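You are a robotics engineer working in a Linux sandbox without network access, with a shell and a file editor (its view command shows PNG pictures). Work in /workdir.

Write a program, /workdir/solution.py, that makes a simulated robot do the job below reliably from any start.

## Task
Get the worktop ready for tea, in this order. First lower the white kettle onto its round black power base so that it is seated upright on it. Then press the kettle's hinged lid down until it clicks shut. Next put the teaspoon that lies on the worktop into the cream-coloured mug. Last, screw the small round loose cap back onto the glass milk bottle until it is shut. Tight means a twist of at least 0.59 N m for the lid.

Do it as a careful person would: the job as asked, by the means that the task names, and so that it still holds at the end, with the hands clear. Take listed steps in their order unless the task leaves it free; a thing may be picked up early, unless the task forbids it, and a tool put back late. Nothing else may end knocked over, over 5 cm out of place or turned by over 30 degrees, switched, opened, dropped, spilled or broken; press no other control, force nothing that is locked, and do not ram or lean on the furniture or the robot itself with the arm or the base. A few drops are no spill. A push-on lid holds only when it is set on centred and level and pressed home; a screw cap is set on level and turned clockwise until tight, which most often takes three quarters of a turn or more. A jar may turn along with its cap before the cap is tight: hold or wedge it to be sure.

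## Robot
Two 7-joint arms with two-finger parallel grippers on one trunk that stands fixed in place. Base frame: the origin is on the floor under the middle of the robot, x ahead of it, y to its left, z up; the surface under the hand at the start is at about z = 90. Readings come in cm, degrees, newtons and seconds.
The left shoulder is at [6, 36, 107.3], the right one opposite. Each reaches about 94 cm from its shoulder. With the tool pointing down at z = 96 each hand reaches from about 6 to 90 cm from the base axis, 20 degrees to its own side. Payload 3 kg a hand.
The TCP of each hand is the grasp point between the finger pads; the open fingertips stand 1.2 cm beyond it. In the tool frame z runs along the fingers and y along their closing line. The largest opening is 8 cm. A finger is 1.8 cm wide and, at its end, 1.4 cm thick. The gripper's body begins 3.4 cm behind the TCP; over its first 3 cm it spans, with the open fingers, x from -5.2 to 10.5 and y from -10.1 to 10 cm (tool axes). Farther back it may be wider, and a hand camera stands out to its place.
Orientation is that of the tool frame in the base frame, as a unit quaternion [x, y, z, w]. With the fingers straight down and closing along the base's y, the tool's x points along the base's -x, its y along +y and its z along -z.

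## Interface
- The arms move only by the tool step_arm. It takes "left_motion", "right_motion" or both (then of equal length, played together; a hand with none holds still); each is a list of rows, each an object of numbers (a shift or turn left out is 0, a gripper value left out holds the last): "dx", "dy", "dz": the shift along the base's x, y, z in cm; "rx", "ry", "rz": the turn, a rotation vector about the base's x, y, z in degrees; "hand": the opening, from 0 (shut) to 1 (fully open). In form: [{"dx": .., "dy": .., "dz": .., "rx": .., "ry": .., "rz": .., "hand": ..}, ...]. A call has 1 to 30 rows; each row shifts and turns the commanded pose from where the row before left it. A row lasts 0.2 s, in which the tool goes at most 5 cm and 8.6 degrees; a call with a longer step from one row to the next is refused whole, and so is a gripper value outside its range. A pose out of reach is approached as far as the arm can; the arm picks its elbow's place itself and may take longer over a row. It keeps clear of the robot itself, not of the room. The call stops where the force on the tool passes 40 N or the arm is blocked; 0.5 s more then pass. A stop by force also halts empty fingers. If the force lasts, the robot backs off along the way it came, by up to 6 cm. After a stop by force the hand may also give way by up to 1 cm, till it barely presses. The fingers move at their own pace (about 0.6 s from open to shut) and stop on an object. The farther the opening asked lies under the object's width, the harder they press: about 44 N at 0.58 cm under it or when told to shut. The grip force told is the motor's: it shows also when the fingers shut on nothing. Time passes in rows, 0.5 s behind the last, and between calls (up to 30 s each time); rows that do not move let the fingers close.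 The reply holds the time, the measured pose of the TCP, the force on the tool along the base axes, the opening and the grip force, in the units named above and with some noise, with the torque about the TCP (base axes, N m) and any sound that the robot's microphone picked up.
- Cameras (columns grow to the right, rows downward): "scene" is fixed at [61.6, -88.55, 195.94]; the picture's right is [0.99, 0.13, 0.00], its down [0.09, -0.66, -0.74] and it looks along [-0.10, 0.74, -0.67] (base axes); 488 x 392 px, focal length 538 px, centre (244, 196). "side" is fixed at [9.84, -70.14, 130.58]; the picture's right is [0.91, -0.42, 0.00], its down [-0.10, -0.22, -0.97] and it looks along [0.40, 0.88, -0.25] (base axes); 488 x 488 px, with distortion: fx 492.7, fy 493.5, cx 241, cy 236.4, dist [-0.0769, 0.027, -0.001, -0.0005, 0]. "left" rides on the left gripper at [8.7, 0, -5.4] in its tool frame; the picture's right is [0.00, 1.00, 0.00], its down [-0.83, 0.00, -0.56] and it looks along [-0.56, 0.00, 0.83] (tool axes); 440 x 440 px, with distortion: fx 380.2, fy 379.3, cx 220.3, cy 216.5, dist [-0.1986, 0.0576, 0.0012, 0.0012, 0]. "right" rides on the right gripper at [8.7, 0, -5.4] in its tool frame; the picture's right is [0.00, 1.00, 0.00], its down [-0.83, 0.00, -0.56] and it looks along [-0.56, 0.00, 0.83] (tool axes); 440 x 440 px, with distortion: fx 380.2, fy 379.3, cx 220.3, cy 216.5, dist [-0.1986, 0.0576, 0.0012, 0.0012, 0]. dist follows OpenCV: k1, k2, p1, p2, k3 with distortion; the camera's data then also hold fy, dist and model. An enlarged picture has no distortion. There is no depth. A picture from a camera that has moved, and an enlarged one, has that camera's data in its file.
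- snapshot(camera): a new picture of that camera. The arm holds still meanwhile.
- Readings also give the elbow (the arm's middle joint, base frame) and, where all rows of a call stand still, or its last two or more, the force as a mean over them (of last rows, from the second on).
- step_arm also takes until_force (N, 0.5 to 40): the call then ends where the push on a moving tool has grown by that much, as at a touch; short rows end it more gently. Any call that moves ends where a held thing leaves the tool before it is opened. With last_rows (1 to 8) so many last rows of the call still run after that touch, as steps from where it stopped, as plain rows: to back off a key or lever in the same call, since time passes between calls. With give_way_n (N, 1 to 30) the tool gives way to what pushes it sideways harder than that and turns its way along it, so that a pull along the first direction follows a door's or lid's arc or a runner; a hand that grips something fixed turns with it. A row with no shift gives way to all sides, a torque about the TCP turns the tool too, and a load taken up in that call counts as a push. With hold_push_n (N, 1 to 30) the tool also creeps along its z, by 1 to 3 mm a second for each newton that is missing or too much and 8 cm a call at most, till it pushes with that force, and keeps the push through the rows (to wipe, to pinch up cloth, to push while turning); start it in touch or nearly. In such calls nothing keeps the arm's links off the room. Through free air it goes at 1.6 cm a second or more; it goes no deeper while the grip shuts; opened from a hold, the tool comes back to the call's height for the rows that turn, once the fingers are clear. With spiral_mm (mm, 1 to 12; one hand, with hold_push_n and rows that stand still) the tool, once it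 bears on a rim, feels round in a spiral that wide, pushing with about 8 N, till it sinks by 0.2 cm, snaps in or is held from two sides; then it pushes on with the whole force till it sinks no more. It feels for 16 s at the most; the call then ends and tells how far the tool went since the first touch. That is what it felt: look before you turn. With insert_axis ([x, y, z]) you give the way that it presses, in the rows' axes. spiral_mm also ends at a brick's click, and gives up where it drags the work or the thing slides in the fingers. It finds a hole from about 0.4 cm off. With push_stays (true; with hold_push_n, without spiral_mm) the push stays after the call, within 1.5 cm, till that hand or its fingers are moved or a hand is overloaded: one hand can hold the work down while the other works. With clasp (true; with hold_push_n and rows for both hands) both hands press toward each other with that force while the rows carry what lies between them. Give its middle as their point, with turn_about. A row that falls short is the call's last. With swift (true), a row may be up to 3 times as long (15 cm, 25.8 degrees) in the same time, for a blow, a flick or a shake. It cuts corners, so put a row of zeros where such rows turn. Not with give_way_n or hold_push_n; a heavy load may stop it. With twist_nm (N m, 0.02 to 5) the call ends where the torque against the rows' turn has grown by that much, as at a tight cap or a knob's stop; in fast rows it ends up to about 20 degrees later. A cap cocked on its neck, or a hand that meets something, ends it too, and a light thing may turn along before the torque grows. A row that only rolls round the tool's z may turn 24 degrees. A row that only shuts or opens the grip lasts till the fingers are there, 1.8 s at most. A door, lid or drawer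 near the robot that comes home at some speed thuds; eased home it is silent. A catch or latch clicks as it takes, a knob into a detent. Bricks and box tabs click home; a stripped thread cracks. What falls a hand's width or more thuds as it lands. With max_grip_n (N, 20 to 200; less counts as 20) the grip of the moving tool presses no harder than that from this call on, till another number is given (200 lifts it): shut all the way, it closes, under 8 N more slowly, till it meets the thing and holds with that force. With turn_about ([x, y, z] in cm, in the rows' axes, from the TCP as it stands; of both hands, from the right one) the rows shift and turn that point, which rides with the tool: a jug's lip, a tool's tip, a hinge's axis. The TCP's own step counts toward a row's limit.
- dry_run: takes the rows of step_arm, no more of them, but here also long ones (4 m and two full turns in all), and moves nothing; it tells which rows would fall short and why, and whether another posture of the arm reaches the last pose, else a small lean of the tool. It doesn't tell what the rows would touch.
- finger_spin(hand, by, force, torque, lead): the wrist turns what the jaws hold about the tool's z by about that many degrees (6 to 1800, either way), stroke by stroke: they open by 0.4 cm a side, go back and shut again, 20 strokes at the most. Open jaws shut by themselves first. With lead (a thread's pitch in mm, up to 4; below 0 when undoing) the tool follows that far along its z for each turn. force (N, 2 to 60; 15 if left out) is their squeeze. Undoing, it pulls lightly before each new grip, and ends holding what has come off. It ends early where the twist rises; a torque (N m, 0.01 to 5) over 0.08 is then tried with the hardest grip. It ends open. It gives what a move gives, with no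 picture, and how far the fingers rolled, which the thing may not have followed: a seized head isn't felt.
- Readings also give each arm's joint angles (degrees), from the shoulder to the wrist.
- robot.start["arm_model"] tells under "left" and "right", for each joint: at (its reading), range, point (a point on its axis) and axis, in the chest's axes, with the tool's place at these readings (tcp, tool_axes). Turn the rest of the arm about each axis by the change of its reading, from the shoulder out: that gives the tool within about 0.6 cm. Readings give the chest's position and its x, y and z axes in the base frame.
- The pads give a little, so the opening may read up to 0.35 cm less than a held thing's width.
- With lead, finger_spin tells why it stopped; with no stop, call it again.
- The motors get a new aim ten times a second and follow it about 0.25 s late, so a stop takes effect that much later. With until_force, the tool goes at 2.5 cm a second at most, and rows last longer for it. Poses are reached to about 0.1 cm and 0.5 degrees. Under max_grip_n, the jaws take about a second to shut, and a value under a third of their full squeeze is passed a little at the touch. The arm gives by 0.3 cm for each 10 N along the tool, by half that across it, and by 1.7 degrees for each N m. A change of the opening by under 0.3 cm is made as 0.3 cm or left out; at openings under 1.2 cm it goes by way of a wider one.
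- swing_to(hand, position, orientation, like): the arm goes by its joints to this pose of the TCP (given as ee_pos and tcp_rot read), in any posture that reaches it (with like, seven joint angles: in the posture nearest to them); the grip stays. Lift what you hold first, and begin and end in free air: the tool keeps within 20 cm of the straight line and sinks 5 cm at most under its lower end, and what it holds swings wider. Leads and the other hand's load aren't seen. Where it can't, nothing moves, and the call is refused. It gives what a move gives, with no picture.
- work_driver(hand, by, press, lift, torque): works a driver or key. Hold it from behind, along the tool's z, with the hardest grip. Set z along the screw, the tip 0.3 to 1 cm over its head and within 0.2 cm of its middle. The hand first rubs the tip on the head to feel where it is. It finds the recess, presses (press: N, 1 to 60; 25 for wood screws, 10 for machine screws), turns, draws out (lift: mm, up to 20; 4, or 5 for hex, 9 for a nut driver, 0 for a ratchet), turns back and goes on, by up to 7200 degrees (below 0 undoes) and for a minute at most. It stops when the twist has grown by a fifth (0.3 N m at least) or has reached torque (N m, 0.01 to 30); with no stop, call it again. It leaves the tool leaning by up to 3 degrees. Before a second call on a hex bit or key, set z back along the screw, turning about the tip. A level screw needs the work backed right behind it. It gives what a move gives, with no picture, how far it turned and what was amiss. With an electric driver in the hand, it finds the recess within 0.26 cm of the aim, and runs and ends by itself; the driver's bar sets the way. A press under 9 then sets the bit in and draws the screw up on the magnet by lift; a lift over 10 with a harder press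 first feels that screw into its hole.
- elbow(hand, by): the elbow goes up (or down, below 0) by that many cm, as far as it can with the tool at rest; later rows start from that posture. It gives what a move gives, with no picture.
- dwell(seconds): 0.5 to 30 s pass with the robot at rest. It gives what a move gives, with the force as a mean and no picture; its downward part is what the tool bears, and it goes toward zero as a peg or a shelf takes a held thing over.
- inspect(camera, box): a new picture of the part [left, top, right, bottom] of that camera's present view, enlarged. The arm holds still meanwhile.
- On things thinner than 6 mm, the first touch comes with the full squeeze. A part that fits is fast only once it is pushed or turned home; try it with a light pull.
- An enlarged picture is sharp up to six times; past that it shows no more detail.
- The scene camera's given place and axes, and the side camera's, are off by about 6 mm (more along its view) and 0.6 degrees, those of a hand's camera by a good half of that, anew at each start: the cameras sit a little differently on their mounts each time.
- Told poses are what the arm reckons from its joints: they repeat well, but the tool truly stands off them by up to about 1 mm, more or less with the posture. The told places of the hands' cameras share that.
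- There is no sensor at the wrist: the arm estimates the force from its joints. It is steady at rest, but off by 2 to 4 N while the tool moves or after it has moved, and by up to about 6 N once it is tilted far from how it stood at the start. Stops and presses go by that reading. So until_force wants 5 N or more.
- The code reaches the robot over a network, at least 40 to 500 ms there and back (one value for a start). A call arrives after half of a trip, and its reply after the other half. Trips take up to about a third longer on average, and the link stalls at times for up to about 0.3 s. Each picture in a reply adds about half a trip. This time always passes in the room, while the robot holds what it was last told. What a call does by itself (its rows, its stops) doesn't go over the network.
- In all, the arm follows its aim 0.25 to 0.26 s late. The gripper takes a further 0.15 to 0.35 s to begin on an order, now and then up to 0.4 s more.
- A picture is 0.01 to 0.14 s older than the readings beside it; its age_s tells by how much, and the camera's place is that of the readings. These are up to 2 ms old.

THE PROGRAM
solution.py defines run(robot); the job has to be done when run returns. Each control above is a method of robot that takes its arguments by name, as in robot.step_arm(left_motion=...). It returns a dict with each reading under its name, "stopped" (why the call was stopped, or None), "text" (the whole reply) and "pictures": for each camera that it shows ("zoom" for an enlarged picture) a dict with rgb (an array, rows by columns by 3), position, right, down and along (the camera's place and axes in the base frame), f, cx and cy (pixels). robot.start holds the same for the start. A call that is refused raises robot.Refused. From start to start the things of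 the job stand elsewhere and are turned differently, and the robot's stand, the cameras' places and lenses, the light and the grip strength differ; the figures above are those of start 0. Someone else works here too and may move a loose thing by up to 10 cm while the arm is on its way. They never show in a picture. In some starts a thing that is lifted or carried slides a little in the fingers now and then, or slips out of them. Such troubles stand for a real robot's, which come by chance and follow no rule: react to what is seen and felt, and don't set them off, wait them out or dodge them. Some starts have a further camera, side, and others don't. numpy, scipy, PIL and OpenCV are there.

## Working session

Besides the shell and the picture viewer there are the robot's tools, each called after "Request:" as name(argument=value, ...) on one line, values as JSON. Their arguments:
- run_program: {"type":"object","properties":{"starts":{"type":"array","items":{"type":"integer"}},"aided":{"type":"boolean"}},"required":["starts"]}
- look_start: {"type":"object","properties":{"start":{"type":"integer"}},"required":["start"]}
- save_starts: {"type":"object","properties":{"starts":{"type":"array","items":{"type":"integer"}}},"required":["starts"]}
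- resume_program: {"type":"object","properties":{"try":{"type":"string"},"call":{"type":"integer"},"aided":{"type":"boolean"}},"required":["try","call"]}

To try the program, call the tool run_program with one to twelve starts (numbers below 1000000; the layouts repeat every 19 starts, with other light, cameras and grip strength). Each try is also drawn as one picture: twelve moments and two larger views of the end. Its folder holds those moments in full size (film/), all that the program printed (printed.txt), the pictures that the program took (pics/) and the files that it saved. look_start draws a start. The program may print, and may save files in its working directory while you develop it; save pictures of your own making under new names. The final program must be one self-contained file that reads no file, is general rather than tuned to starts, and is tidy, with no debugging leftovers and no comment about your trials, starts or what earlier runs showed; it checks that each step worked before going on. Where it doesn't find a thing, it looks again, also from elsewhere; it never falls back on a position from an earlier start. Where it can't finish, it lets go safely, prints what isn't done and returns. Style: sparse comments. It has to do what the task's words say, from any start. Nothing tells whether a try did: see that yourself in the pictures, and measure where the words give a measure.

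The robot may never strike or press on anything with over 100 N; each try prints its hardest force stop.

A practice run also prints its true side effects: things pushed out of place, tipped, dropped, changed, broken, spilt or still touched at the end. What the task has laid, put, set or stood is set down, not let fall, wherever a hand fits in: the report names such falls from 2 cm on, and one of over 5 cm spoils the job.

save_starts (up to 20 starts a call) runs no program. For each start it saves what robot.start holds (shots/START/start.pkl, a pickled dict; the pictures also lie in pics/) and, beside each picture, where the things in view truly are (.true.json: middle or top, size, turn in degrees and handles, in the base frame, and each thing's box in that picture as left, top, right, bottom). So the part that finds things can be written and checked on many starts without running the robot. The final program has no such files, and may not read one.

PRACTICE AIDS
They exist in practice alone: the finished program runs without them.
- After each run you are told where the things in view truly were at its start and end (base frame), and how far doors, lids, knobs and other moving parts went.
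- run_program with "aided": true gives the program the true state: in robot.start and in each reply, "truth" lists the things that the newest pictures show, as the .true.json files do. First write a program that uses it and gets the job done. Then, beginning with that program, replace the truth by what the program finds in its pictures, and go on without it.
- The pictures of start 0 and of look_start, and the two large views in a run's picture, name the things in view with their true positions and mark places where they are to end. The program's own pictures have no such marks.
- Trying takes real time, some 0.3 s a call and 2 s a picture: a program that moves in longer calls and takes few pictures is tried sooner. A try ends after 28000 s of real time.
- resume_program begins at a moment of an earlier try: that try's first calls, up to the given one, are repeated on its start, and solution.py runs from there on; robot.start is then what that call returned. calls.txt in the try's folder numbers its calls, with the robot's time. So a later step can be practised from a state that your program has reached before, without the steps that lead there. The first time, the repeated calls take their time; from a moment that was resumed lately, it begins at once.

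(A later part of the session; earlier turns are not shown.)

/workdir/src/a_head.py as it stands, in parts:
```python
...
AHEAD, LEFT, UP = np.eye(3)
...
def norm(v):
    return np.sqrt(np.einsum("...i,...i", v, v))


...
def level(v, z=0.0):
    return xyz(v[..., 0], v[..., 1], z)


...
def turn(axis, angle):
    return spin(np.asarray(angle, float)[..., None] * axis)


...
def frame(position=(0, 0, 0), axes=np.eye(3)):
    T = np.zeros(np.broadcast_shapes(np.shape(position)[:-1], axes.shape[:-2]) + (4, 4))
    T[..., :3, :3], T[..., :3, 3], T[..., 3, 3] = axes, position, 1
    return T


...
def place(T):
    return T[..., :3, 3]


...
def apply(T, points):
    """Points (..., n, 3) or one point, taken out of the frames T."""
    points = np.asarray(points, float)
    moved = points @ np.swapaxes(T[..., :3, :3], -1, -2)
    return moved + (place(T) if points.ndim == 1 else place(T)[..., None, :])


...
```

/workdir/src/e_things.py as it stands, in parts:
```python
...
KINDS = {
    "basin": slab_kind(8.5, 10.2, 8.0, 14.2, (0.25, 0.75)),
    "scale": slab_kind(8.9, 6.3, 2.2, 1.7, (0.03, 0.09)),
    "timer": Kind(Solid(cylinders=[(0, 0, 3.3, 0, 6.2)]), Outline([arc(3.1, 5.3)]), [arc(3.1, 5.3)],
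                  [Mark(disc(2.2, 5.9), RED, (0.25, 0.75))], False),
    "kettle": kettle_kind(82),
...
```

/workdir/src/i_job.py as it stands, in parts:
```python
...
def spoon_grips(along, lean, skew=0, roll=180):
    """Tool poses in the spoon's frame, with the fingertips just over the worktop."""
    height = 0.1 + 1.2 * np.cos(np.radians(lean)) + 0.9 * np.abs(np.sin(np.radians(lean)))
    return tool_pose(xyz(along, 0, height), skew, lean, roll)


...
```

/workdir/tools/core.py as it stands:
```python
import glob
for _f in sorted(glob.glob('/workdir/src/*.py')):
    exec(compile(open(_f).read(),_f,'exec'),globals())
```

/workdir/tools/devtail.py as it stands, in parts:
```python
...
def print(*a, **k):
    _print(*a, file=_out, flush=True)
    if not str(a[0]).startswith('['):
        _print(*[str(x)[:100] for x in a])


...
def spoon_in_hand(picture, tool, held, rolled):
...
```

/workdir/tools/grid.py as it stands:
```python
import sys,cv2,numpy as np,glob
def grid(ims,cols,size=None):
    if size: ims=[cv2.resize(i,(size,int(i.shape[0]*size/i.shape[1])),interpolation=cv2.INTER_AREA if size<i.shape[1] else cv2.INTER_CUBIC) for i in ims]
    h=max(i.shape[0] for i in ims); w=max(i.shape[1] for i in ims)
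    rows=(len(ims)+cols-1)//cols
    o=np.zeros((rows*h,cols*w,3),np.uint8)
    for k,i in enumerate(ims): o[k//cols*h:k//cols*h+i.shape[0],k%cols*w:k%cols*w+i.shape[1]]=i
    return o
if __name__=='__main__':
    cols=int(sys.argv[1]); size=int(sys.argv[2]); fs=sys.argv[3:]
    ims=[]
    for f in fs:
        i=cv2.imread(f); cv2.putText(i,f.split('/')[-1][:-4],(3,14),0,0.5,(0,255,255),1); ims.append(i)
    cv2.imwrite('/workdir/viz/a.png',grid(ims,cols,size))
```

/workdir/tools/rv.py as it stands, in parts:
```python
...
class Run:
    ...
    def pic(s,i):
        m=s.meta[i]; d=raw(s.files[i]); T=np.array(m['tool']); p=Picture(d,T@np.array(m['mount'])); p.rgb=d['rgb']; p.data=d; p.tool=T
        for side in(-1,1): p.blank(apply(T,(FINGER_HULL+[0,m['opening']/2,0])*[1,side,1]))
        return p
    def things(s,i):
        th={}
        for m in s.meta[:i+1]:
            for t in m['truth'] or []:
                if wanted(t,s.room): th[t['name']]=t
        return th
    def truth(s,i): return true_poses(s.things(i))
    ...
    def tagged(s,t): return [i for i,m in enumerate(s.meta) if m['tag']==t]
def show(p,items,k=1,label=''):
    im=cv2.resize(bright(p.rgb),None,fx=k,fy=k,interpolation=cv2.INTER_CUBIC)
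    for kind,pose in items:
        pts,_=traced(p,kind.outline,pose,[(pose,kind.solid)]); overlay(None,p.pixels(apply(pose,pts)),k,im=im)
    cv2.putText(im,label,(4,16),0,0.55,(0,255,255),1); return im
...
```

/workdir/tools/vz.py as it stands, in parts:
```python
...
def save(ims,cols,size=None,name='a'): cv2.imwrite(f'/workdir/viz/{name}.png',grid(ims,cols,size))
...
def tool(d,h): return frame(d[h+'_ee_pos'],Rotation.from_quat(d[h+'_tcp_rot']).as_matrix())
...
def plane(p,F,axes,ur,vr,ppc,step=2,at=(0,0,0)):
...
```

```bash
cd /workdir; grep twists runs/025_start0/log.txt; cat > /tmp/v1.py <<'EOF'
import sys; sys.path.insert(0,'/workdir/tools')
from rv import *
ims=[]
for s,ids in ((7,(21,22,32)),(0,(26,46)),(4,(47,48,49,64,84,101,104))):
    R=Run(25,s)
    for i in ids:
        p=R.pic(i-1); ims.append(show(p,[(KINDS['mug'],R.truth(i-1)['mug'])] if 0 else [],1,f's{s} p{i}'))
cv2.imwrite('viz/a.png',np.vstack([np.hstack(ims[k:k+4]) for k in range(0,12,4)])[...,::-1])
EOF
python3 /tmp/v1.py; cat tools/vz.py | sed -n 6,60p
```

```text
[914.8 #409 p61] twists [-0.07, -0.03, -0.04, -0.01, -0.1, -0.01, -0.07, -0.16, -0.17, -0.18, -0.15, -0.03, 0.02, -0.2, -0.15, -0.23, 0.21, 0.38, 0.53, 0.62, 0.63, 0.68, 0.77, 0.49, 0.28, 0.36, 0.67, 0.72, 0.62, 0.61, 0.4, -0.1, -0.01, -0.14, -0.13, -0.05, -0.09, -0.05, 0.11, 0.02, 0.12, 0.0, 0.06, -0.01, 0.09, -0.01, -0.01, -0.29, -0.13, -0.26, -0.22, -0.18, -0.11, -0.14, -0.21, -0.16, -0.11, -0.09, -0.11, -0.11, -0.09, -0.17, -0.05, -0.12, -0.33, -0.07, -0.16, -0.09, -0.29, -0.1, -0.08, -0.17, -0.21]
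def load(s): return pickle.load(open(f'/workdir/shots/{s}/start.pkl','rb'))
def truth(s):
    th={}
    for f in glob.glob(f'/workdir/shots/{s}/pics/*.true.json'):
        for t in json.load(open(f))['things']: th[t['name']]=t
    return th
def raw(path):
    p=json.load(open(path[:-4]+'.json')); p['rgb']=cv2.imread(path)[:,:,::-1].copy(); return p
def bright(rgb,g=.65): return (255*(rgb[:,:,::-1]/255.)**g).astype(np.uint8).copy()
def overlay(rgb,pix,k=2,col=(0,255,0),im=None):
    if im is None: im=cv2.resize(bright(rgb),None,fx=k,fy=k,interpolation=cv2.INTER_CUBIC)
    for u in pix.reshape(-1,2): cv2.circle(im,tuple(((u+.5)*k*16-8).astype(int).tolist()),8,col,-1,cv2.LINE_AA,4)
    return im
def save(ims,cols,size=None,name='a'): cv2.imwrite(f'/workdir/viz/{name}.png',grid(ims,cols,size))
TIMER={0:(69,48),1:(69,53),2:(64,58),3:(69,53),4:(64,48),6:(69,48),7:(74,48),8:(69,53),9:(69,53),10:(69,48),11:(74,48),12:(74,53),13:(74,48),14:(69,53),16:(64,48),17:(64,48),18:(69,53)}
def true_room(s):
    s%=19
    return (upright([44,124.2,90],45) if s in(5,15) else upright([TIMER[s][0]+40.5,TIMER[s][1]+7.5,90],0))@frame([0,1.4,0])
def tool(d,h): return frame(d[h+'_ee_pos'],Rotation.from_quat(d[h+'_tcp_rot']).as_matrix())
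def startpics(d):
    out=[]
    for h in HANDS:
        data=d['pictures'][h]; T=tool(d,h); m=true_mount(data,inv(T)@camera_pose(data),8); p=Picture(data,T@m); p.rgb=data['rgb']
        for s in(-1,1): p.blank(apply(T,(FINGER_HULL+[0,4,0])*[1,s,1]))
        out.append(p)
    for c in('scene','side'):
        if c in d['pictures']: data=d['pictures'][c]; p=Picture(data,camera_pose(data)); p.rgb=data['rgb']; out.append(p)
    return out
def plane(p,F,axes,ur,vr,ppc,step=2,at=(0,0,0)):
    U,V=np.meshgrid(np.arange(ur[0],ur[1],1/ppc),np.arange(vr[1],vr[0],-1/ppc))
    P=np.zeros(U.shape+(3,))+at; P[...,axes[0]]=U; P[...,axes[1]]=V
    m=p.pixels(apply(F,P)).astype(np.float32); im=bright(cv2.remap(p.rgb,m,None,cv2.INTER_CUBIC)); o=im.copy()
    for a in np.arange(np.ceil(ur[0]/step)*step,ur[1]+.01,step):
        x=int(round((a-ur[0])*ppc)); cv2.line(o,(x,0),(x,o.shape[0]),(0,255,255),1); cv2.putText(im,'%g'%a,(x+1,10),0,0.35,(255,255,0),1)
    for a in np.arange(np.ceil(vr[0]/step)*step,vr[1]+.01,step):
        y=int(round((vr[1]-a)*ppc)); cv2.line(o,(0,y),(o.shape[1],y),(0,255,255),1); cv2.putText(im,'%g'%a,(0,y-1),0,0.35,(255,255,0),1)
    return cv2.addWeighted(im,0.82,o,0.18,0)

NAMES={'kettle':'kettle','base':'kettle base','mug':'mug','spoon':'teaspoon','bottle':'glass milk bottle','cap':'lid','timer':'kitchen timer'}
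def true_poses(th,room=None):
    out={}
    for n,k in NAMES.items():
        if k not in th: continue
        t=th[k]; c=np.array(t.get('centre',t.get('top')),float); y=t.get('yaw',0)
        c[2]=t['foot_top_z'][0] if 'foot_top_z' in t else c[2]-1.7
        out[n]=upright(c-{'kettle':3.1,'mug':1.9}.get(n,0)*heading(y),y)
    if room is not None:
        out.setdefault('cap',room@frame([-54.5,-73.9,0])); out.setdefault('timer',room@frame([-40.5,-8.9,0])); out['basin']=room@frame([-28,-93.2,0]); out['scale']=room@frame([-34.3,-41.9,0])
    return out
```

View /workdir/viz/a.png

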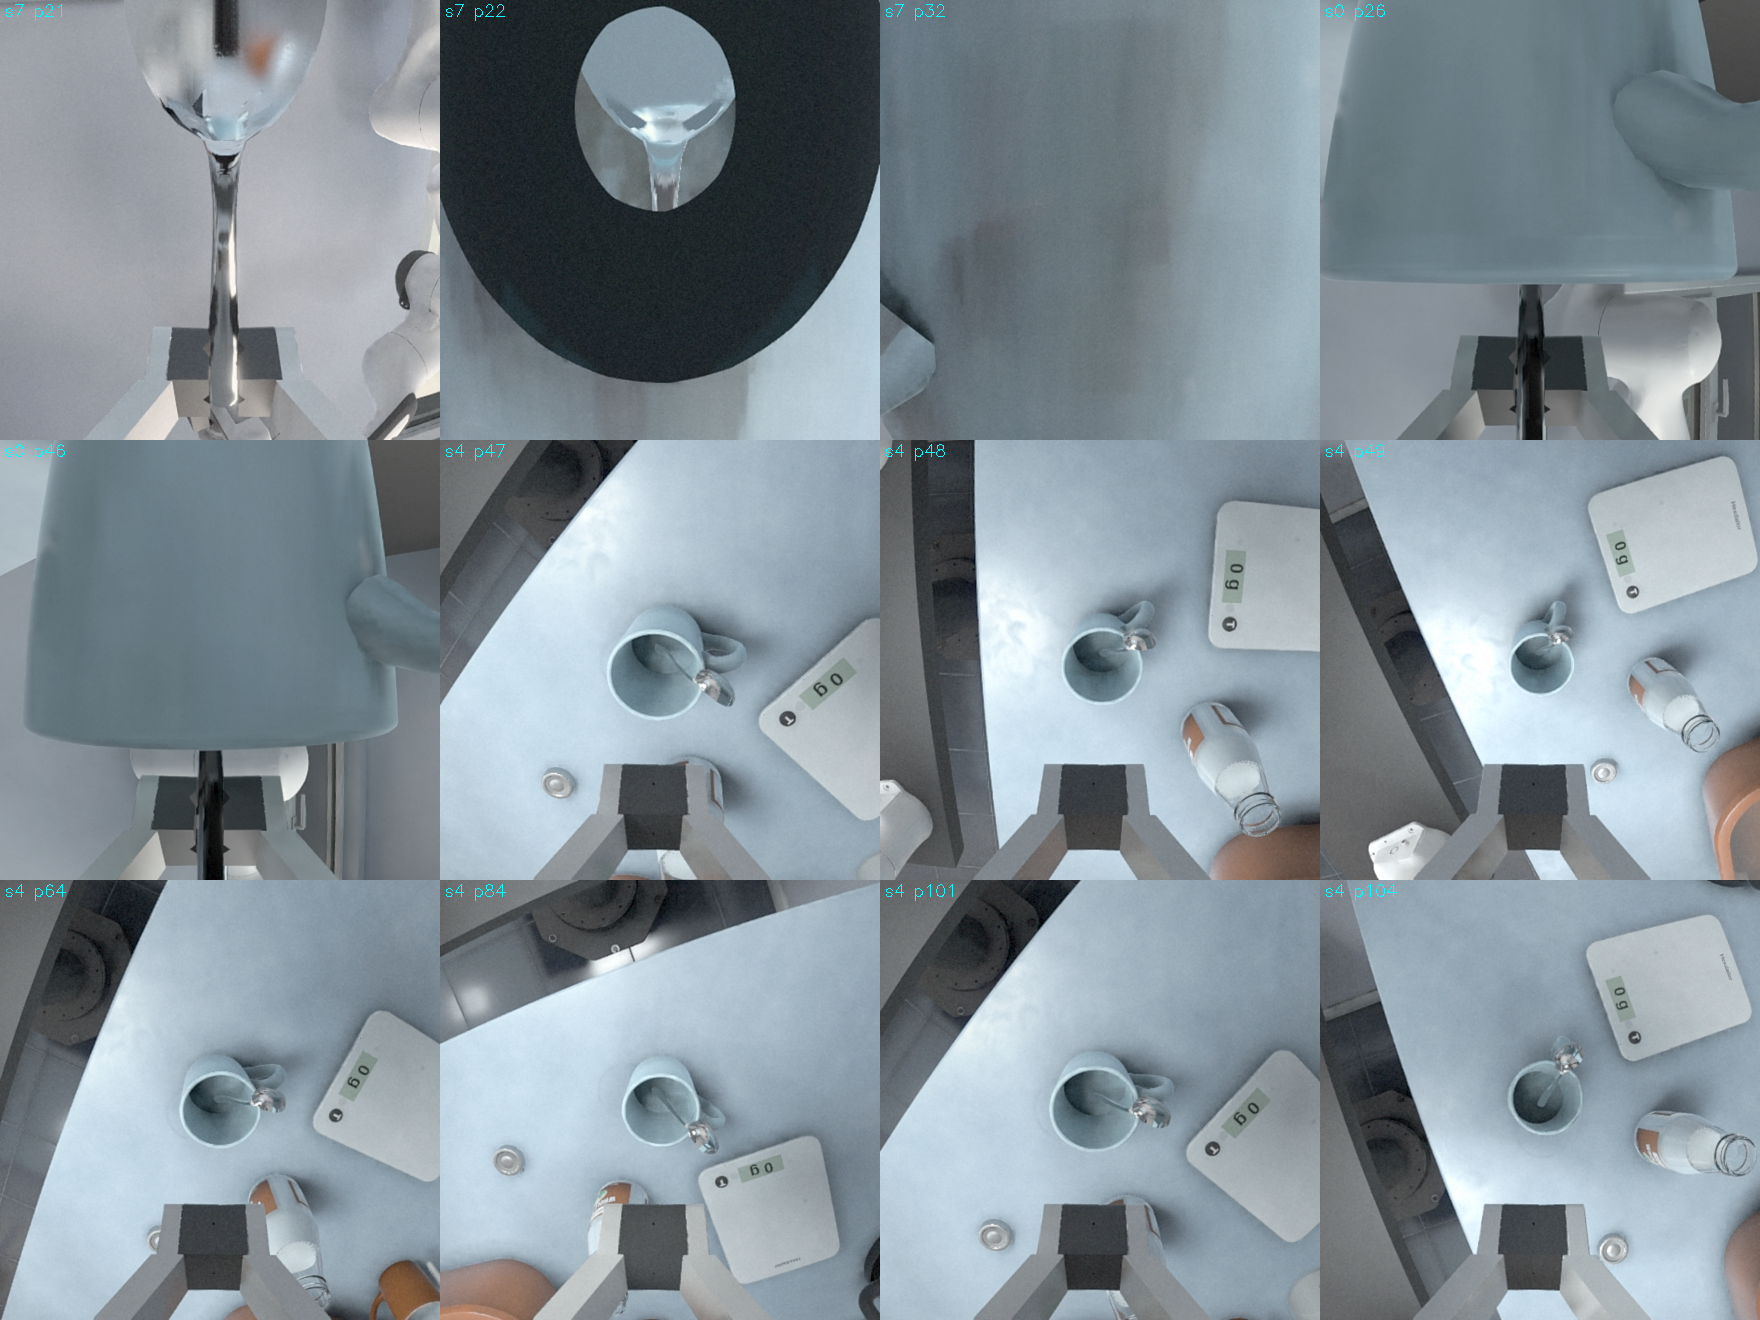

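```bash
cd /workdir; cat > /tmp/v1.py <<'EOF'
import sys; sys.path.insert(0,'/workdir/tools')
from rv import *
ims=[]
R=Run(25,4)
for i in (28,29,30):
    p=R.pic(i-1); ims.append(show(p,[],1,f'p{i} w{R.meta[i-1]["opening"]}')); print(R.things(i-1)['teaspoon'], place(p.tool), p.tool[:3,2])
save(ims,3)
for s in (7,0):
    R=Run(25,s)
    for i in R.tagged('confirm mug'):
        p=R.pic(i); t=R.things(i)['teaspoon']
        for lean in (10,25):
            pass
        T=p.tool; 
        best=max(spoon_in_hand(p,T,spoon_grips(-3.6,l),False)[1] for l in (0,20))
        print(s,i+1,'%.2f'%best,'cam gap %.1f'%(norm(level(p.eye-place(R.truth(i)['mug'])))-3.9), 'cam z %.1f'%p.eye[2])
EOF
python3 /tmp/v1.py; grep -n "" runs/025_start4/calls.txt | sed -n '104,108p;146,156p' | cut -c1-260
```

```text
{'name': 'teaspoon', 'centre': [41.0, -7.0, 90.7], 'size': [14.0, 2.9, 1.4], 'yaw': -153.0, 'tilt': 18, 'foot_top_z': [89.6, 91.9], 'handles': [[42.7, -6.1, 90.7]]} [ 42.23 -12.38 112.03] [-0.46  0.26 -0.85]
{'name': 'teaspoon', 'centre': [41.0, -7.0, 90.7], 'size': [14.0, 2.9, 1.4], 'yaw': -153.0, 'tilt': 18, 'foot_top_z': [89.6, 91.9], 'handles': [[42.7, -6.1, 90.7]]} [ 44.06  -5.51 102.34] [-0.02 -0.01 -1.  ]
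{'name': 'teaspoon', 'centre': [47.8, 8.2, 109.0], 'size': [14.0, 2.9, 1.4], 'yaw': -82.0, 'tilt': 100, 'foot_top_z': [102.0, 116.0], 'handles': [[47.7, 8.9, 110.8]]} [ 47.53   8.18 112.56] [ 0.27  0.89 -0.37]
7 22 0.26 cam gap 1.7 cam z 95.6
7 32 -0.04 cam gap 2.4 cam z 95.7
7 42 -0.05 cam gap 2.7 cam z 95.8
7 52 -0.05 cam gap 2.7 cam z 95.5
7 62 -0.06 cam gap 2.3 cam z 95.8
7 72 -0.05 cam gap 2.5 cam z 96.0
7 82 -0.04 cam gap 2.6 cam z 95.6
7 92 -0.05 cam gap 2.6 cam z 95.5
0 26 -0.02 cam gap 4.2 cam z 99.4
0 36 -0.02 cam gap 4.2 cam z 99.4
0 46 -0.02 cam gap 5.0 cam z 98.8
104:104 196.5 s step_arm
105:105 198.1 s step_arm
106:106 201.7 s step_arm
107:107 203.4 s step_arm
108:108 205.8 s step_arm
146:146 270.5 s step_arm
147:147 275.8 s step_arm
148:148 278.2 s swing_to
149:149 280.6 s swing_to
150:150 281.8 s dwell
151:151 282.0 s snapshot
152:152 283.3 s step_arm
153:153 285.9 s swing_to
154:154 288.0 s swing_to
155:155 289.3 s swing_to
156:156 290.9 s step_arm
```

View /workdir/viz/a.png

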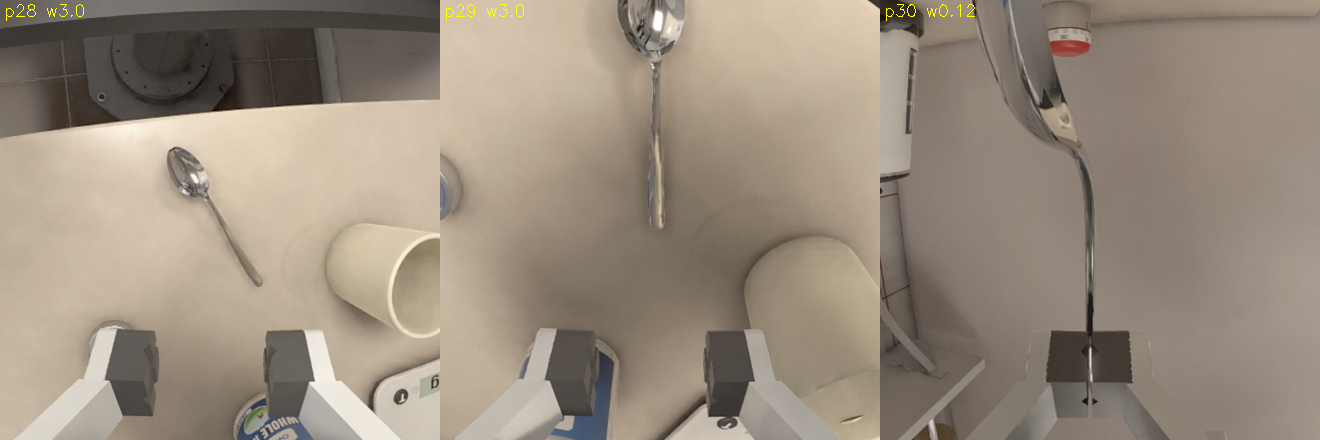

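```bash
cd /workdir; ls runs/022_start7/pics runs/023_start3/pics | grep png | tr '\n' ' '; cat runs/022_start7/printed.txt | cut -c1-250 | head -30;  cat runs/023_start3/printed.txt | cut -c1-250 | head -30; sed -n '/^def run/,$p' runs/023_start3/solution.py | tail -40; ls /tmp/*.py
```

```text
071_left.png 073_left.png 091_left.png 093_left.png {'name': 'kettle lid', 'centre': [98.6, 45.1, 111.5], 'handles': [[100.2, 45.5, 113.8]], 'moves': 'turns', 'axis': [0.21, -0.98, 0.0], 'pivot': [92.9, 44.0, 111.5], 'now': -0.0, 'shut_open': [0.0, 82.0]}
start [97.02, 40.85, 117.25] [95.8, 44.6, 101.4] 0 lid -0.0 w 0.0 F [1.2, -0.6, -0.1] None 
[ 0.77  0.55 -0.33] [167.19  12.81]
above [98.1, 42.46, 117.99] [95.8, 44.6, 101.4] 0 lid -0.0 w 4.79 F [0.4, 0.0, 0.8] None 
at [98.34, 43.22, 116.9] [95.8, 44.6, 101.4] 0 lid -0.0 w 4.79 F [0.3, 0.1, -0.2] None 
grip [98.33, 43.18, 116.89] [95.8, 44.6, 101.4] 0 lid -0.0 w 0.0 F [-0.1, 0.0, -0.3] None 
1 [98.18, 43.25, 116.93] [95.8, 44.6, 101.4] 0 lid -0.0 w 0.0 F [-0.5, -0.3, -0.3] None 
2 [98.14, 43.12, 117.1] [95.8, 44.6, 101.4] 0 lid -0.0 w 0.0 F [-1.4, -0.8, 0.8] None 
3 [98.03, 43.09, 117.23] [95.8, 44.6, 101.4] 0 lid -0.0 w 0.0 F [-1.5, -0.4, 2.4] None 
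4 [97.97, 43.15, 117.18] [95.8, 44.6, 101.4] 0 lid -0.0 w 0.0 F [0.0, -1.3, -0.3] None 
6 [97.76, 43.01, 117.45] [95.8, 44.6, 101.4] 0 lid -0.0 w 0.0 F [-0.8, -0.4, 0.4] None 
8 [97.51, 43.02, 117.58] [95.8, 44.6, 101.4] 0 lid -0.0 w 0.0 F [-0.7, 0.5, -0.2] None 
12 [97.12, 42.96, 117.86] [95.8, 44.6, 101.4] 0 lid -0.0 w 0.0 F [-0.5, 0.2, -1.1] None 
20 [96.16, 42.68, 118.37] [95.8, 44.6, 101.4] 0 lid -0.0 w 0.0 F [0.9, -0.6, -0.4] None 
open [96.16, 42.69, 118.38] [95.8, 44.6, 101.4] 0 lid -0.0 w 4.83 F [1.0, -0.6, -0.5] None 
wait [96.16, 42.69, 118.37] [95.8, 44.6, 101.4] 0 lid -0.0 w 4.83 F [0.8, -0.5, -0.4] None 
{'name': 'kettle lid', 'centre': [90.4, 42.1, 111.5], 'handles': [[90.2, 43.7, 113.8]], 'moves': 'turns', 'axis': [0.99, 0.15, 0.0], 'pivot': [91.2, 36.3, 111.5], 'now': -0.0, 'shut_open': [0.0, 82.0]}
start [89.59, 43.19, 119.7] [90.8, 39.3, 101.4] 0 lid -0.0 w 0.0 F [1.9, 1.3, -2.2] None 
[ 0.54  0.53 -0.65] [159.43  36.39]
above [90.19, 43.71, 120.57] [90.8, 39.3, 101.4] 0 lid -0.0 w 4.77 F [-1.1, 1.3, -1.3] None 
at [90.16, 43.59, 113.74] [90.8, 39.3, 101.4] 0 lid -0.0 w 4.77 F [0.1, -0.3, 3.6] None 
grip [90.19, 43.69, 113.86] [90.8, 39.3, 101.4] 0 lid -0.0 w 2.32 F [1.6, 1.2, 2.9] None 
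1 [90.19, 43.69, 113.86] [90.8, 39.3, 101.4] 0 lid -0.0 w 2.32 F [1.2, 1.2, 1.5] None 
2 [90.21, 43.62, 113.89] [90.8, 39.3, 101.4] 0 lid 0.0 w 2.32 F [-1.4, 3.6, -1.6] None 
3 [90.21, 43.56, 114.17] [90.8, 39.3, 101.4] 0 lid 2.0 w 2.32 F [0.2, 2.6, -3.3] None 
4 [90.25, 43.46, 114.49] [90.8, 39.3, 101.4] 0 lid 4.1 w 2.32 F [-0.6, 2.0, -2.6] None 
6 [90.22, 43.39, 114.58] [90.8, 39.2, 101.4] 0 lid 5.0 w 2.32 F [-1.0, 1.2, -3.6] None 
8 [90.23, 43.29, 114.94] [90.8, 39.2, 101.4] 0 lid 7.4 w 2.3 F [-0.6, 0.6, -4.0] None 
12 [90.29, 43.12, 115.4] [90.9, 39.3, 101.4] 0 lid 10.5 w 2.26 F [-2.1, 0.9, -3.3] None 
20 [90.33, 42.44, 116.31] [90.9, 39.1, 101.4] 1 lid 16.7 w 2.24 F [-0.9, 3.7, -1.3] None 
open [90.3, 42.39, 116.31] [90.8, 39.2, 101.4] 0 lid -0.0 w 4.85 F [0.7, 1.4, -2.0] click 
wait [90.3, 42.39, 116.31] [90.8, 39.2, 101.4] 0 lid -0.0 w 4.85 F [0.8, 1.4, -2.0] None 
def run(robot):
    r = robot.start
    def get(n): return [t for t in r['truth'] if t['name'] == n][0]
    def pose(): return frame(r['left_ee_pos'], Rotation.from_quat(r['left_tcp_rot']).as_matrix())
    def rep(tag):
        k = get('kettle')
        print(tag, r['left_ee_pos'], k['centre'], k.get('tilt'), 'lid', get('kettle lid')['now'], 'w', r['left_gripper_width'], 'F', r['left_force'], r.get('heard'), (r.get('stopped') or '')[:40])
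    def go(T, step=1.0, hand=None, **k):
        nonlocal r
        p = np.concatenate([pose()[None], resample(np.array([pose(), T]), step, 6)])
        rows = [dict(zip(("dx", "dy", "dz", "rx", "ry", "rz"), row)) for row in np.c_[np.diff(place(p), axis=0), turn_between(p[:-1], p[1:])].tolist()]
        if hand is not None: rows[0]['hand'] = hand; rows += [{}] * 3
        r = robot.step_arm(left_motion=rows, **k)
    k = get('kettle'); K = upright(level(np.array(k['centre']) - 3.1 * heading(k['yaw']), 91.6), k['yaw'])
    print(get('kettle lid')); rep('start')
    z = pose()[:3, 2]; opts = tool_pose(apply(K, [-1.3, 0, 21.9]), 5, 48, np.array([0, 180]))
    T = opts[np.argmin(norm(turn_between(pose(), opts)))]; print(z, norm(turn_between(pose(), opts)))
    go(lifted(pose(), 3)); go(lifted(T, 7), 2, hand=0.6); rep('above'); robot.snapshot(camera='left')
    go(T, 0.5, until_force=8); rep('at'); robot.snapshot(camera='left')
    go(pose(), hand=0, max_grip_n=20); rep('grip')
    H = K @ frame((6.25, 0, 19.9)); T = pose()
    for a in (1, 2, 3, 4, 6, 8, 12, 20):
        go(frame(place(H @ frame((0, 0, 0), turn(LEFT, a)) @ inv(H) @ T), T[:3, :3]), 0.2); rep(a)
    go(pose(), hand=0.6); rep('open'); r = robot.dwell(seconds=1); rep('wait')
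/tmp/alt.py
/tmp/lay.py
/tmp/p1.py
/tmp/p2.py
/tmp/p3.py
/tmp/p4.py
/tmp/p5.py
/tmp/room.py
/tmp/room2.py
/tmp/s1.py
/tmp/s2.py
/tmp/s3.py
/tmp/s4.py
/tmp/s5.py
/tmp/t1.py
/tmp/v.py
/tmp/v1.py
/tmp/v2.py
/tmp/v3.py
/tmp/v4.py
/tmp/v5.py
/tmp/v6.py
```

```bash
cd /workdir; cat > /tmp/v1.py <<'EOF'
import sys; sys.path.insert(0,'/workdir/tools')
from rv import *
ims=[]
R=Run(25,4); p=R.pic(29); T=p.tool; t=R.things(29)['teaspoon']
c=apply(inv(T),np.array(t['centre'])); h=apply(inv(T),np.array(t['handles'][0])); print('centre',c,'handle',h,'down',-T[2,:3])
for pitch in (18,22,26):
    F=T@frame((0,0,0.75),turn(LEFT,-pitch))@frame((3.6,0,0))
    ims.append(plane(p,F,(0,1),(-5,8),(-3,2),60,1))
# side view of a spoon lying on the worktop
save(ims,1)
EOF
python3 /tmp/v1.py
```

```text
centre [ 3.28 -0.25  1.39] handle [1.37 0.05 1.33] down [ 0.93 -0.    0.37]
```

View /workdir/viz/a.png

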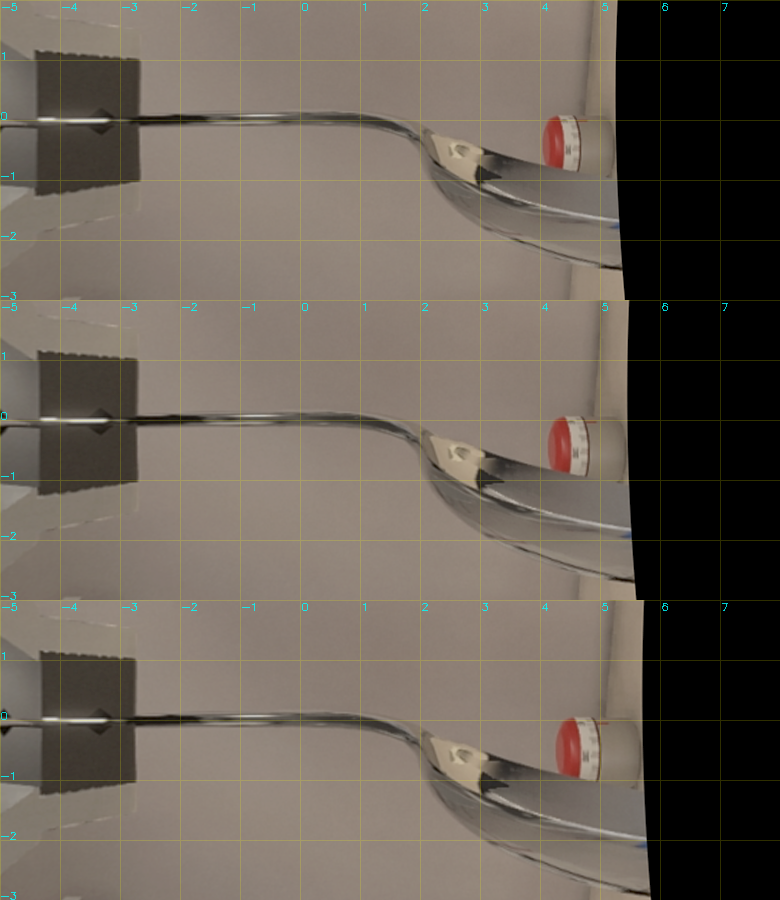

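```bash
cd /workdir; ls; ls src tools; wc -l src/*; cat src/h_carry.py
```

```text
exp
old
pics
runs
shots
solution.py
src
start0
tools
viz
src:
a_head.py
b_arm.py
c_rig.py
d_picture.py
e_things.py
f_find.py
g_kitchen.py
h_carry.py
i_job.py

tools:
__pycache__
build.sh
cam.py
core.py
core1.py
data.py
dbg.py
devtail.py
evc.py
evf.py
fake.py
fing.py
grid.py
lg.sh
mont.py
plan.py
room.py
rv.py
scan1.py
scan2.py
summ.py
vz.py
  161 src/a_head.py
  267 src/b_arm.py
   97 src/c_rig.py
  131 src/d_picture.py
  158 src/e_things.py
  168 src/f_find.py
  137 src/g_kitchen.py
  190 src/h_carry.py
  399 src/i_job.py
 1708 total


# ---------------------------------------------------------------- picking up and carrying

# Tool poses in the thing's frame, the opening to come with, and the range of widths that mean a hold.
Grasp = namedtuple("Grasp", "poses opening widths")
Carry = namedtuple("Carry", "grasp track posture score")
LOW, HIGH, ASKEW = 1.3, 3.7, 0.9
WEIGHTS = {"kettle": 10.8, "bottle": 4.0}


def by_handle(n):
    side = RNG.choice([-1, 1], n)
    return Grasp(tool_pose((9, 0, 18), 180 + side * draw(48, 75, n), 90, RNG.choice([-90, 90], n)), 4.6, (1.9, 3.1))


def by_rim(n):
    side = RNG.choice([-1, 1], n)
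    poses = tool_pose(xyz(0, 6.05 * side, 17.9), 0, draw(-5, 30, n), RNG.choice([0, 180], n))
    return Grasp(frame(place(poses), turn(AHEAD, 5 * side) @ poses[:, :3, :3]), 4.0, (0.1, 1.0))


def by_neck(n):
    return Grasp(tool_pose((0, 0, 16), draw(0, 360, n), draw(35, 75, n), RNG.choice([0, 180], n)), 7.0, (3.2, 4.9))


def either_way(swing):
    """Turns of nearly a half circle may go the other way round."""
    swing = wrap(swing)
    return swing - 360 * np.sign(swing) * (np.abs(swing) > draw(110, 250, len(swing)))


def rebased(track, start):
    """The track, bent a little so that it begins at the pose start."""
    part = np.r_[1, np.linspace(1, 0, len(track) - 2), 0]
    return upright(place(track) + np.outer(part, place(start) - place(track[0])),
                   yaw_of(track) + part * wrap(yaw_of(start) - yaw_of(track[0])))


class Porter(Kitchen):
    """Takes hold of things, and carries the upright ones low over the worktop."""

    def __init__(self, rig):
        super().__init__(rig)
        self.origins = {}

    def room_around(self, name, poses):
        """The gap that a thing at each of the poses would have to all else."""
        shell = self.kinds[name].solid.shell
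        return (distance_to(self.fixed(name), apply(poses, shell[:, :3])) - shell[:, 3]).min(-1)

    def tracks(self, name, start, goal, swing):
        """Ways for a thing: up, over on a curve while it turns by swing, higher where something lies, and down."""
        n, part = len(swing), np.linspace(0, 1, 12)
        a, b = (np.broadcast_to(point, (n, 3))[:, None] for point in (place(start), goal))
        arch = 4 * part * (1 - part)
        bow = arch * (RNG.normal(0, 0.18, (n, 1)) + RNG.normal(0, 0.15, (n, 1)) * (1 - 2 * part))
        way = level(a + part[:, None] * (b - a) + bow[..., None] * np.cross(UP, b - a), TOP)
        lead = RNG.normal(0, 15 + 0.15 * np.abs(swing)) * self.kinds[name].turns
        yaws = yaw_of(start)[..., None] + swing[:, None] * part + lead[:, None] * arch
        shell = self.kinds[name].solid.shell
        foot = shell[shell[:, 2] < 3]
        gaps = distance_to(self.placed(name), apply(upright(way, yaws), foot[:, :3])) - foot[:, 3]
        near = ndimage.binary_dilation(gaps.min(-1) < 0.9, [[1, 1, 1]])
        way[..., 2] += np.maximum(np.where(near, HIGH, LOW), RNG.choice([0, 0, 0, 0, HIGH, 7.8, 11], (n, 1)))
        return upright(np.concatenate([a, way, b], 1), np.pad(yaws, ((0, 0), (1, 1)), "edge"))

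    def carries(self, hand, name, grasp, track, merit=0.0):
        """Ranks the ways of carrying a thing, one for each pair of a grasp pose and a track."""
        held = track @ grasp.poses[:, None]
        paths = np.concatenate([chain(backed(held[:, 0], 9), (held[:, 0], 3))[:, :-1], held,
                                blend(held[:, -1], backed(held[:, -1], 8), 3)], 1)
        poses, solid = np.pad(track, ((0, 0), (3, 3), (0, 0), (0, 0)), "edge"), self.kinds[name].solid
        space = self.space(hand, name, opening=grasp.opening)
        index = space.passable(paths, Task(solid, poses))[:1500]
        gap = self.room_around(name, track[index, 1:-1])
        fine = gap.min(1) > np.minimum(0.8, gap[:, [0, -1]].min(1).clip(0.1) - 0.3)
        index, gap = index[fine], gap[fine]
        merit = (np.broadcast_to(merit, len(track))[index] + 0.3 * np.minimum(gap, 3).mean(1) + np.minimum(gap.min(1), 1.5)
                 - 2.0 * (place(track)[index, 1:-1, 2].mean(1) - TOP))
        return [Carry(grasp._replace(poses=grasp.poses[index[k]]), track[index[k]], posture, score)
                for k, posture, score in space.sift(paths[index], Task(solid, poses[index]), merit, tries=1500)]

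    def has_hold(self, hand, grasp):
        return grasp.widths[0] <= self.rig.opening(hand) <= grasp.widths[1]

    def check_hold(self, hand, name, grasp):
        if not self.has_hold(hand, grasp):
            raise Trouble(f"the {hand} hand does not hold the {name}")

    def set_down(self, hand, name, tool):
        """Lowers the hand at the tool pose until it bears; tells how far above that pose this was."""
        self.rig.glide(hand, lifted(tool, -1.0), 0.2, until_force=max(5.0, WEIGHTS.get(name, 0) + 2.5))
        return place(self.rig.pose(hand))[2] - place(tool)[2]

    def stand(self, hand, name, tool):
        """Sets a thing down; one that hangs askew is left to right itself in a loosened grip."""
        height = self.set_down(hand, name, tool)
        if height > ASKEW:
            self.rig.glide(hand, tool, 0.2, until_force=18, max_grip_n=20)
        return height

    @contextmanager
    def gripping(self, hand, name, grasp):
        """Closes in on a standing thing, looking as it goes, and grips it; in the end lets go and backs away."""
        rig, waiting, depth = self.rig, self.rig.pose(hand), None
        try:
            for distances in ([6, 4], [2, 0]):
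                tool = self.confirm(name, rig.snapshot(hand)) @ grasp.poses
                rig.move(hand, np.array([backed(tool, distance) for distance in distances]), until_force=8)
            depth = 8
            rig.grip(hand, 0)
            self.check_hold(hand, name, grasp)
            yield
        finally:
            rig.grip(hand, grasp.opening)
            rig.glide(hand, backed(rig.pose(hand), depth) if depth else waiting, 1.5, ease=3)

    def carry(self, hand, name, plans, land=None):
        """Carries a thing in short legs; if it slides or is held up, it is stood on the nearest free spot of its way."""
        rig = self.rig
        if not plans:
            raise Trouble(f"there is no way to carry the {name}")
        rig.grip(hand, plans[0].grasp.opening)
        grasp, track, *_ = self.reach(hand, plans)
        with self.gripping(hand, name, grasp):
            track = rebased(track, self.at[name])
            self.origins.setdefault(name, track[0])
            held, width = inv(track[0]) @ rig.pose(hand), rig.opening(hand)
            way = np.concatenate([track[1:2], resample(track[1:-1], 1.8, 8)])
            haven, passed, weights, slid = track[0], [way[0]], [], False
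            try:
                for leg in np.split(way, range(1, len(way), 3)):
                    rig.move(hand, lifted(leg, 2.5 * slid) @ held, 1.5, 5.0, ease=2)
                    passed.extend(leg)
                    weights.append(rig.weight(hand))
                    slid |= abs(rig.opening(hand) - width) > 0.25 or np.median(weights) - weights[-1] > 4.5
                    if place(leg[-1])[2] < TOP + LOW + 0.1:
                        haven, passed = lifted(leg[-1], -LOW), [leg[-1]]
                        if slid:
                            raise Trouble(f"the {name} slid in the fingers")
                self.note(name, track[-1])
                return (land or self.stand)(hand, name, track[-1] @ held)
            except Trouble:
                if self.has_hold(hand, grasp):
                    rig.glide(hand, np.array(passed[::-1]) @ held, 1.5, 5.0, ease=2)
                    self.stand(hand, name, haven @ held)
                pose = rig.pose(hand) @ inv(held)
                self.note(name, upright(level(place(pose), place(haven)[2]), yaw_of(pose)))
                raise

    def rise(self, hand):
        """Takes the hand straight up to the height at which it last waited; tells whether it got there."""
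        tool = self.rig.pose(hand)
        return not self.rig.glide(hand, lifted(tool, max(0.1, self.waited[hand] - place(tool)[2])), 1.0, until_force=8)

    def bring(self, hand, name, held, plans):
        """Takes a small thing to a plan's posture, not over the basin or off the worktop; gives that plan."""
        if not self.rise(hand):
            raise Trouble(f"the {name} does not come free")
        shell = self.kinds[name].solid.shell
        pits = [(self.room, BRINK)] + [(pose, OVER_BASIN) for other, pose in self.at.items() if other == "basin"]
        return self.reach(hand, plans, self.space(hand).laden(np.c_[apply(inv(held), shell[:, :3]), shell[:, 3]], pits))

    @contextmanager
    def holding(self, hand, name, grasp, plans):
        """Grips a small flat thing and gives the tool's pose in its frame; after trouble it is laid down again."""
        rig = self.rig
        rig.grip(hand, grasp.opening)
        plan = self.reach(hand, plans)
        pose, held = self.confirm(name, rig.snapshot(hand)), grasp.poses[plan.index]
        tool = pose @ held
        try:
            rig.move(hand, np.array([lifted(tool, 7), lifted(tool, 0.8)]), until_force=8)
            self.set_down(hand, name, tool)
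            rig.move(hand, lifted(rig.pose(hand), 0.12))
            rig.grip(hand, 0)
            self.check_hold(hand, name, grasp)
            del self.at[name]
            yield inv(pose) @ rig.pose(hand)
        except Trouble:
            if self.has_hold(hand, grasp):
                with suppress(Trouble):
                    self.bring(hand, name, held, [plan])
                    self.note(name, pose)
                here = rig.pose(hand)
                rig.glide(hand, lifted(here, place(tool)[2] - 0.5 - place(here)[2]), 0.3, until_force=5)
            rig.grip(hand, grasp.opening)
            self.rise(hand)
            raise
```

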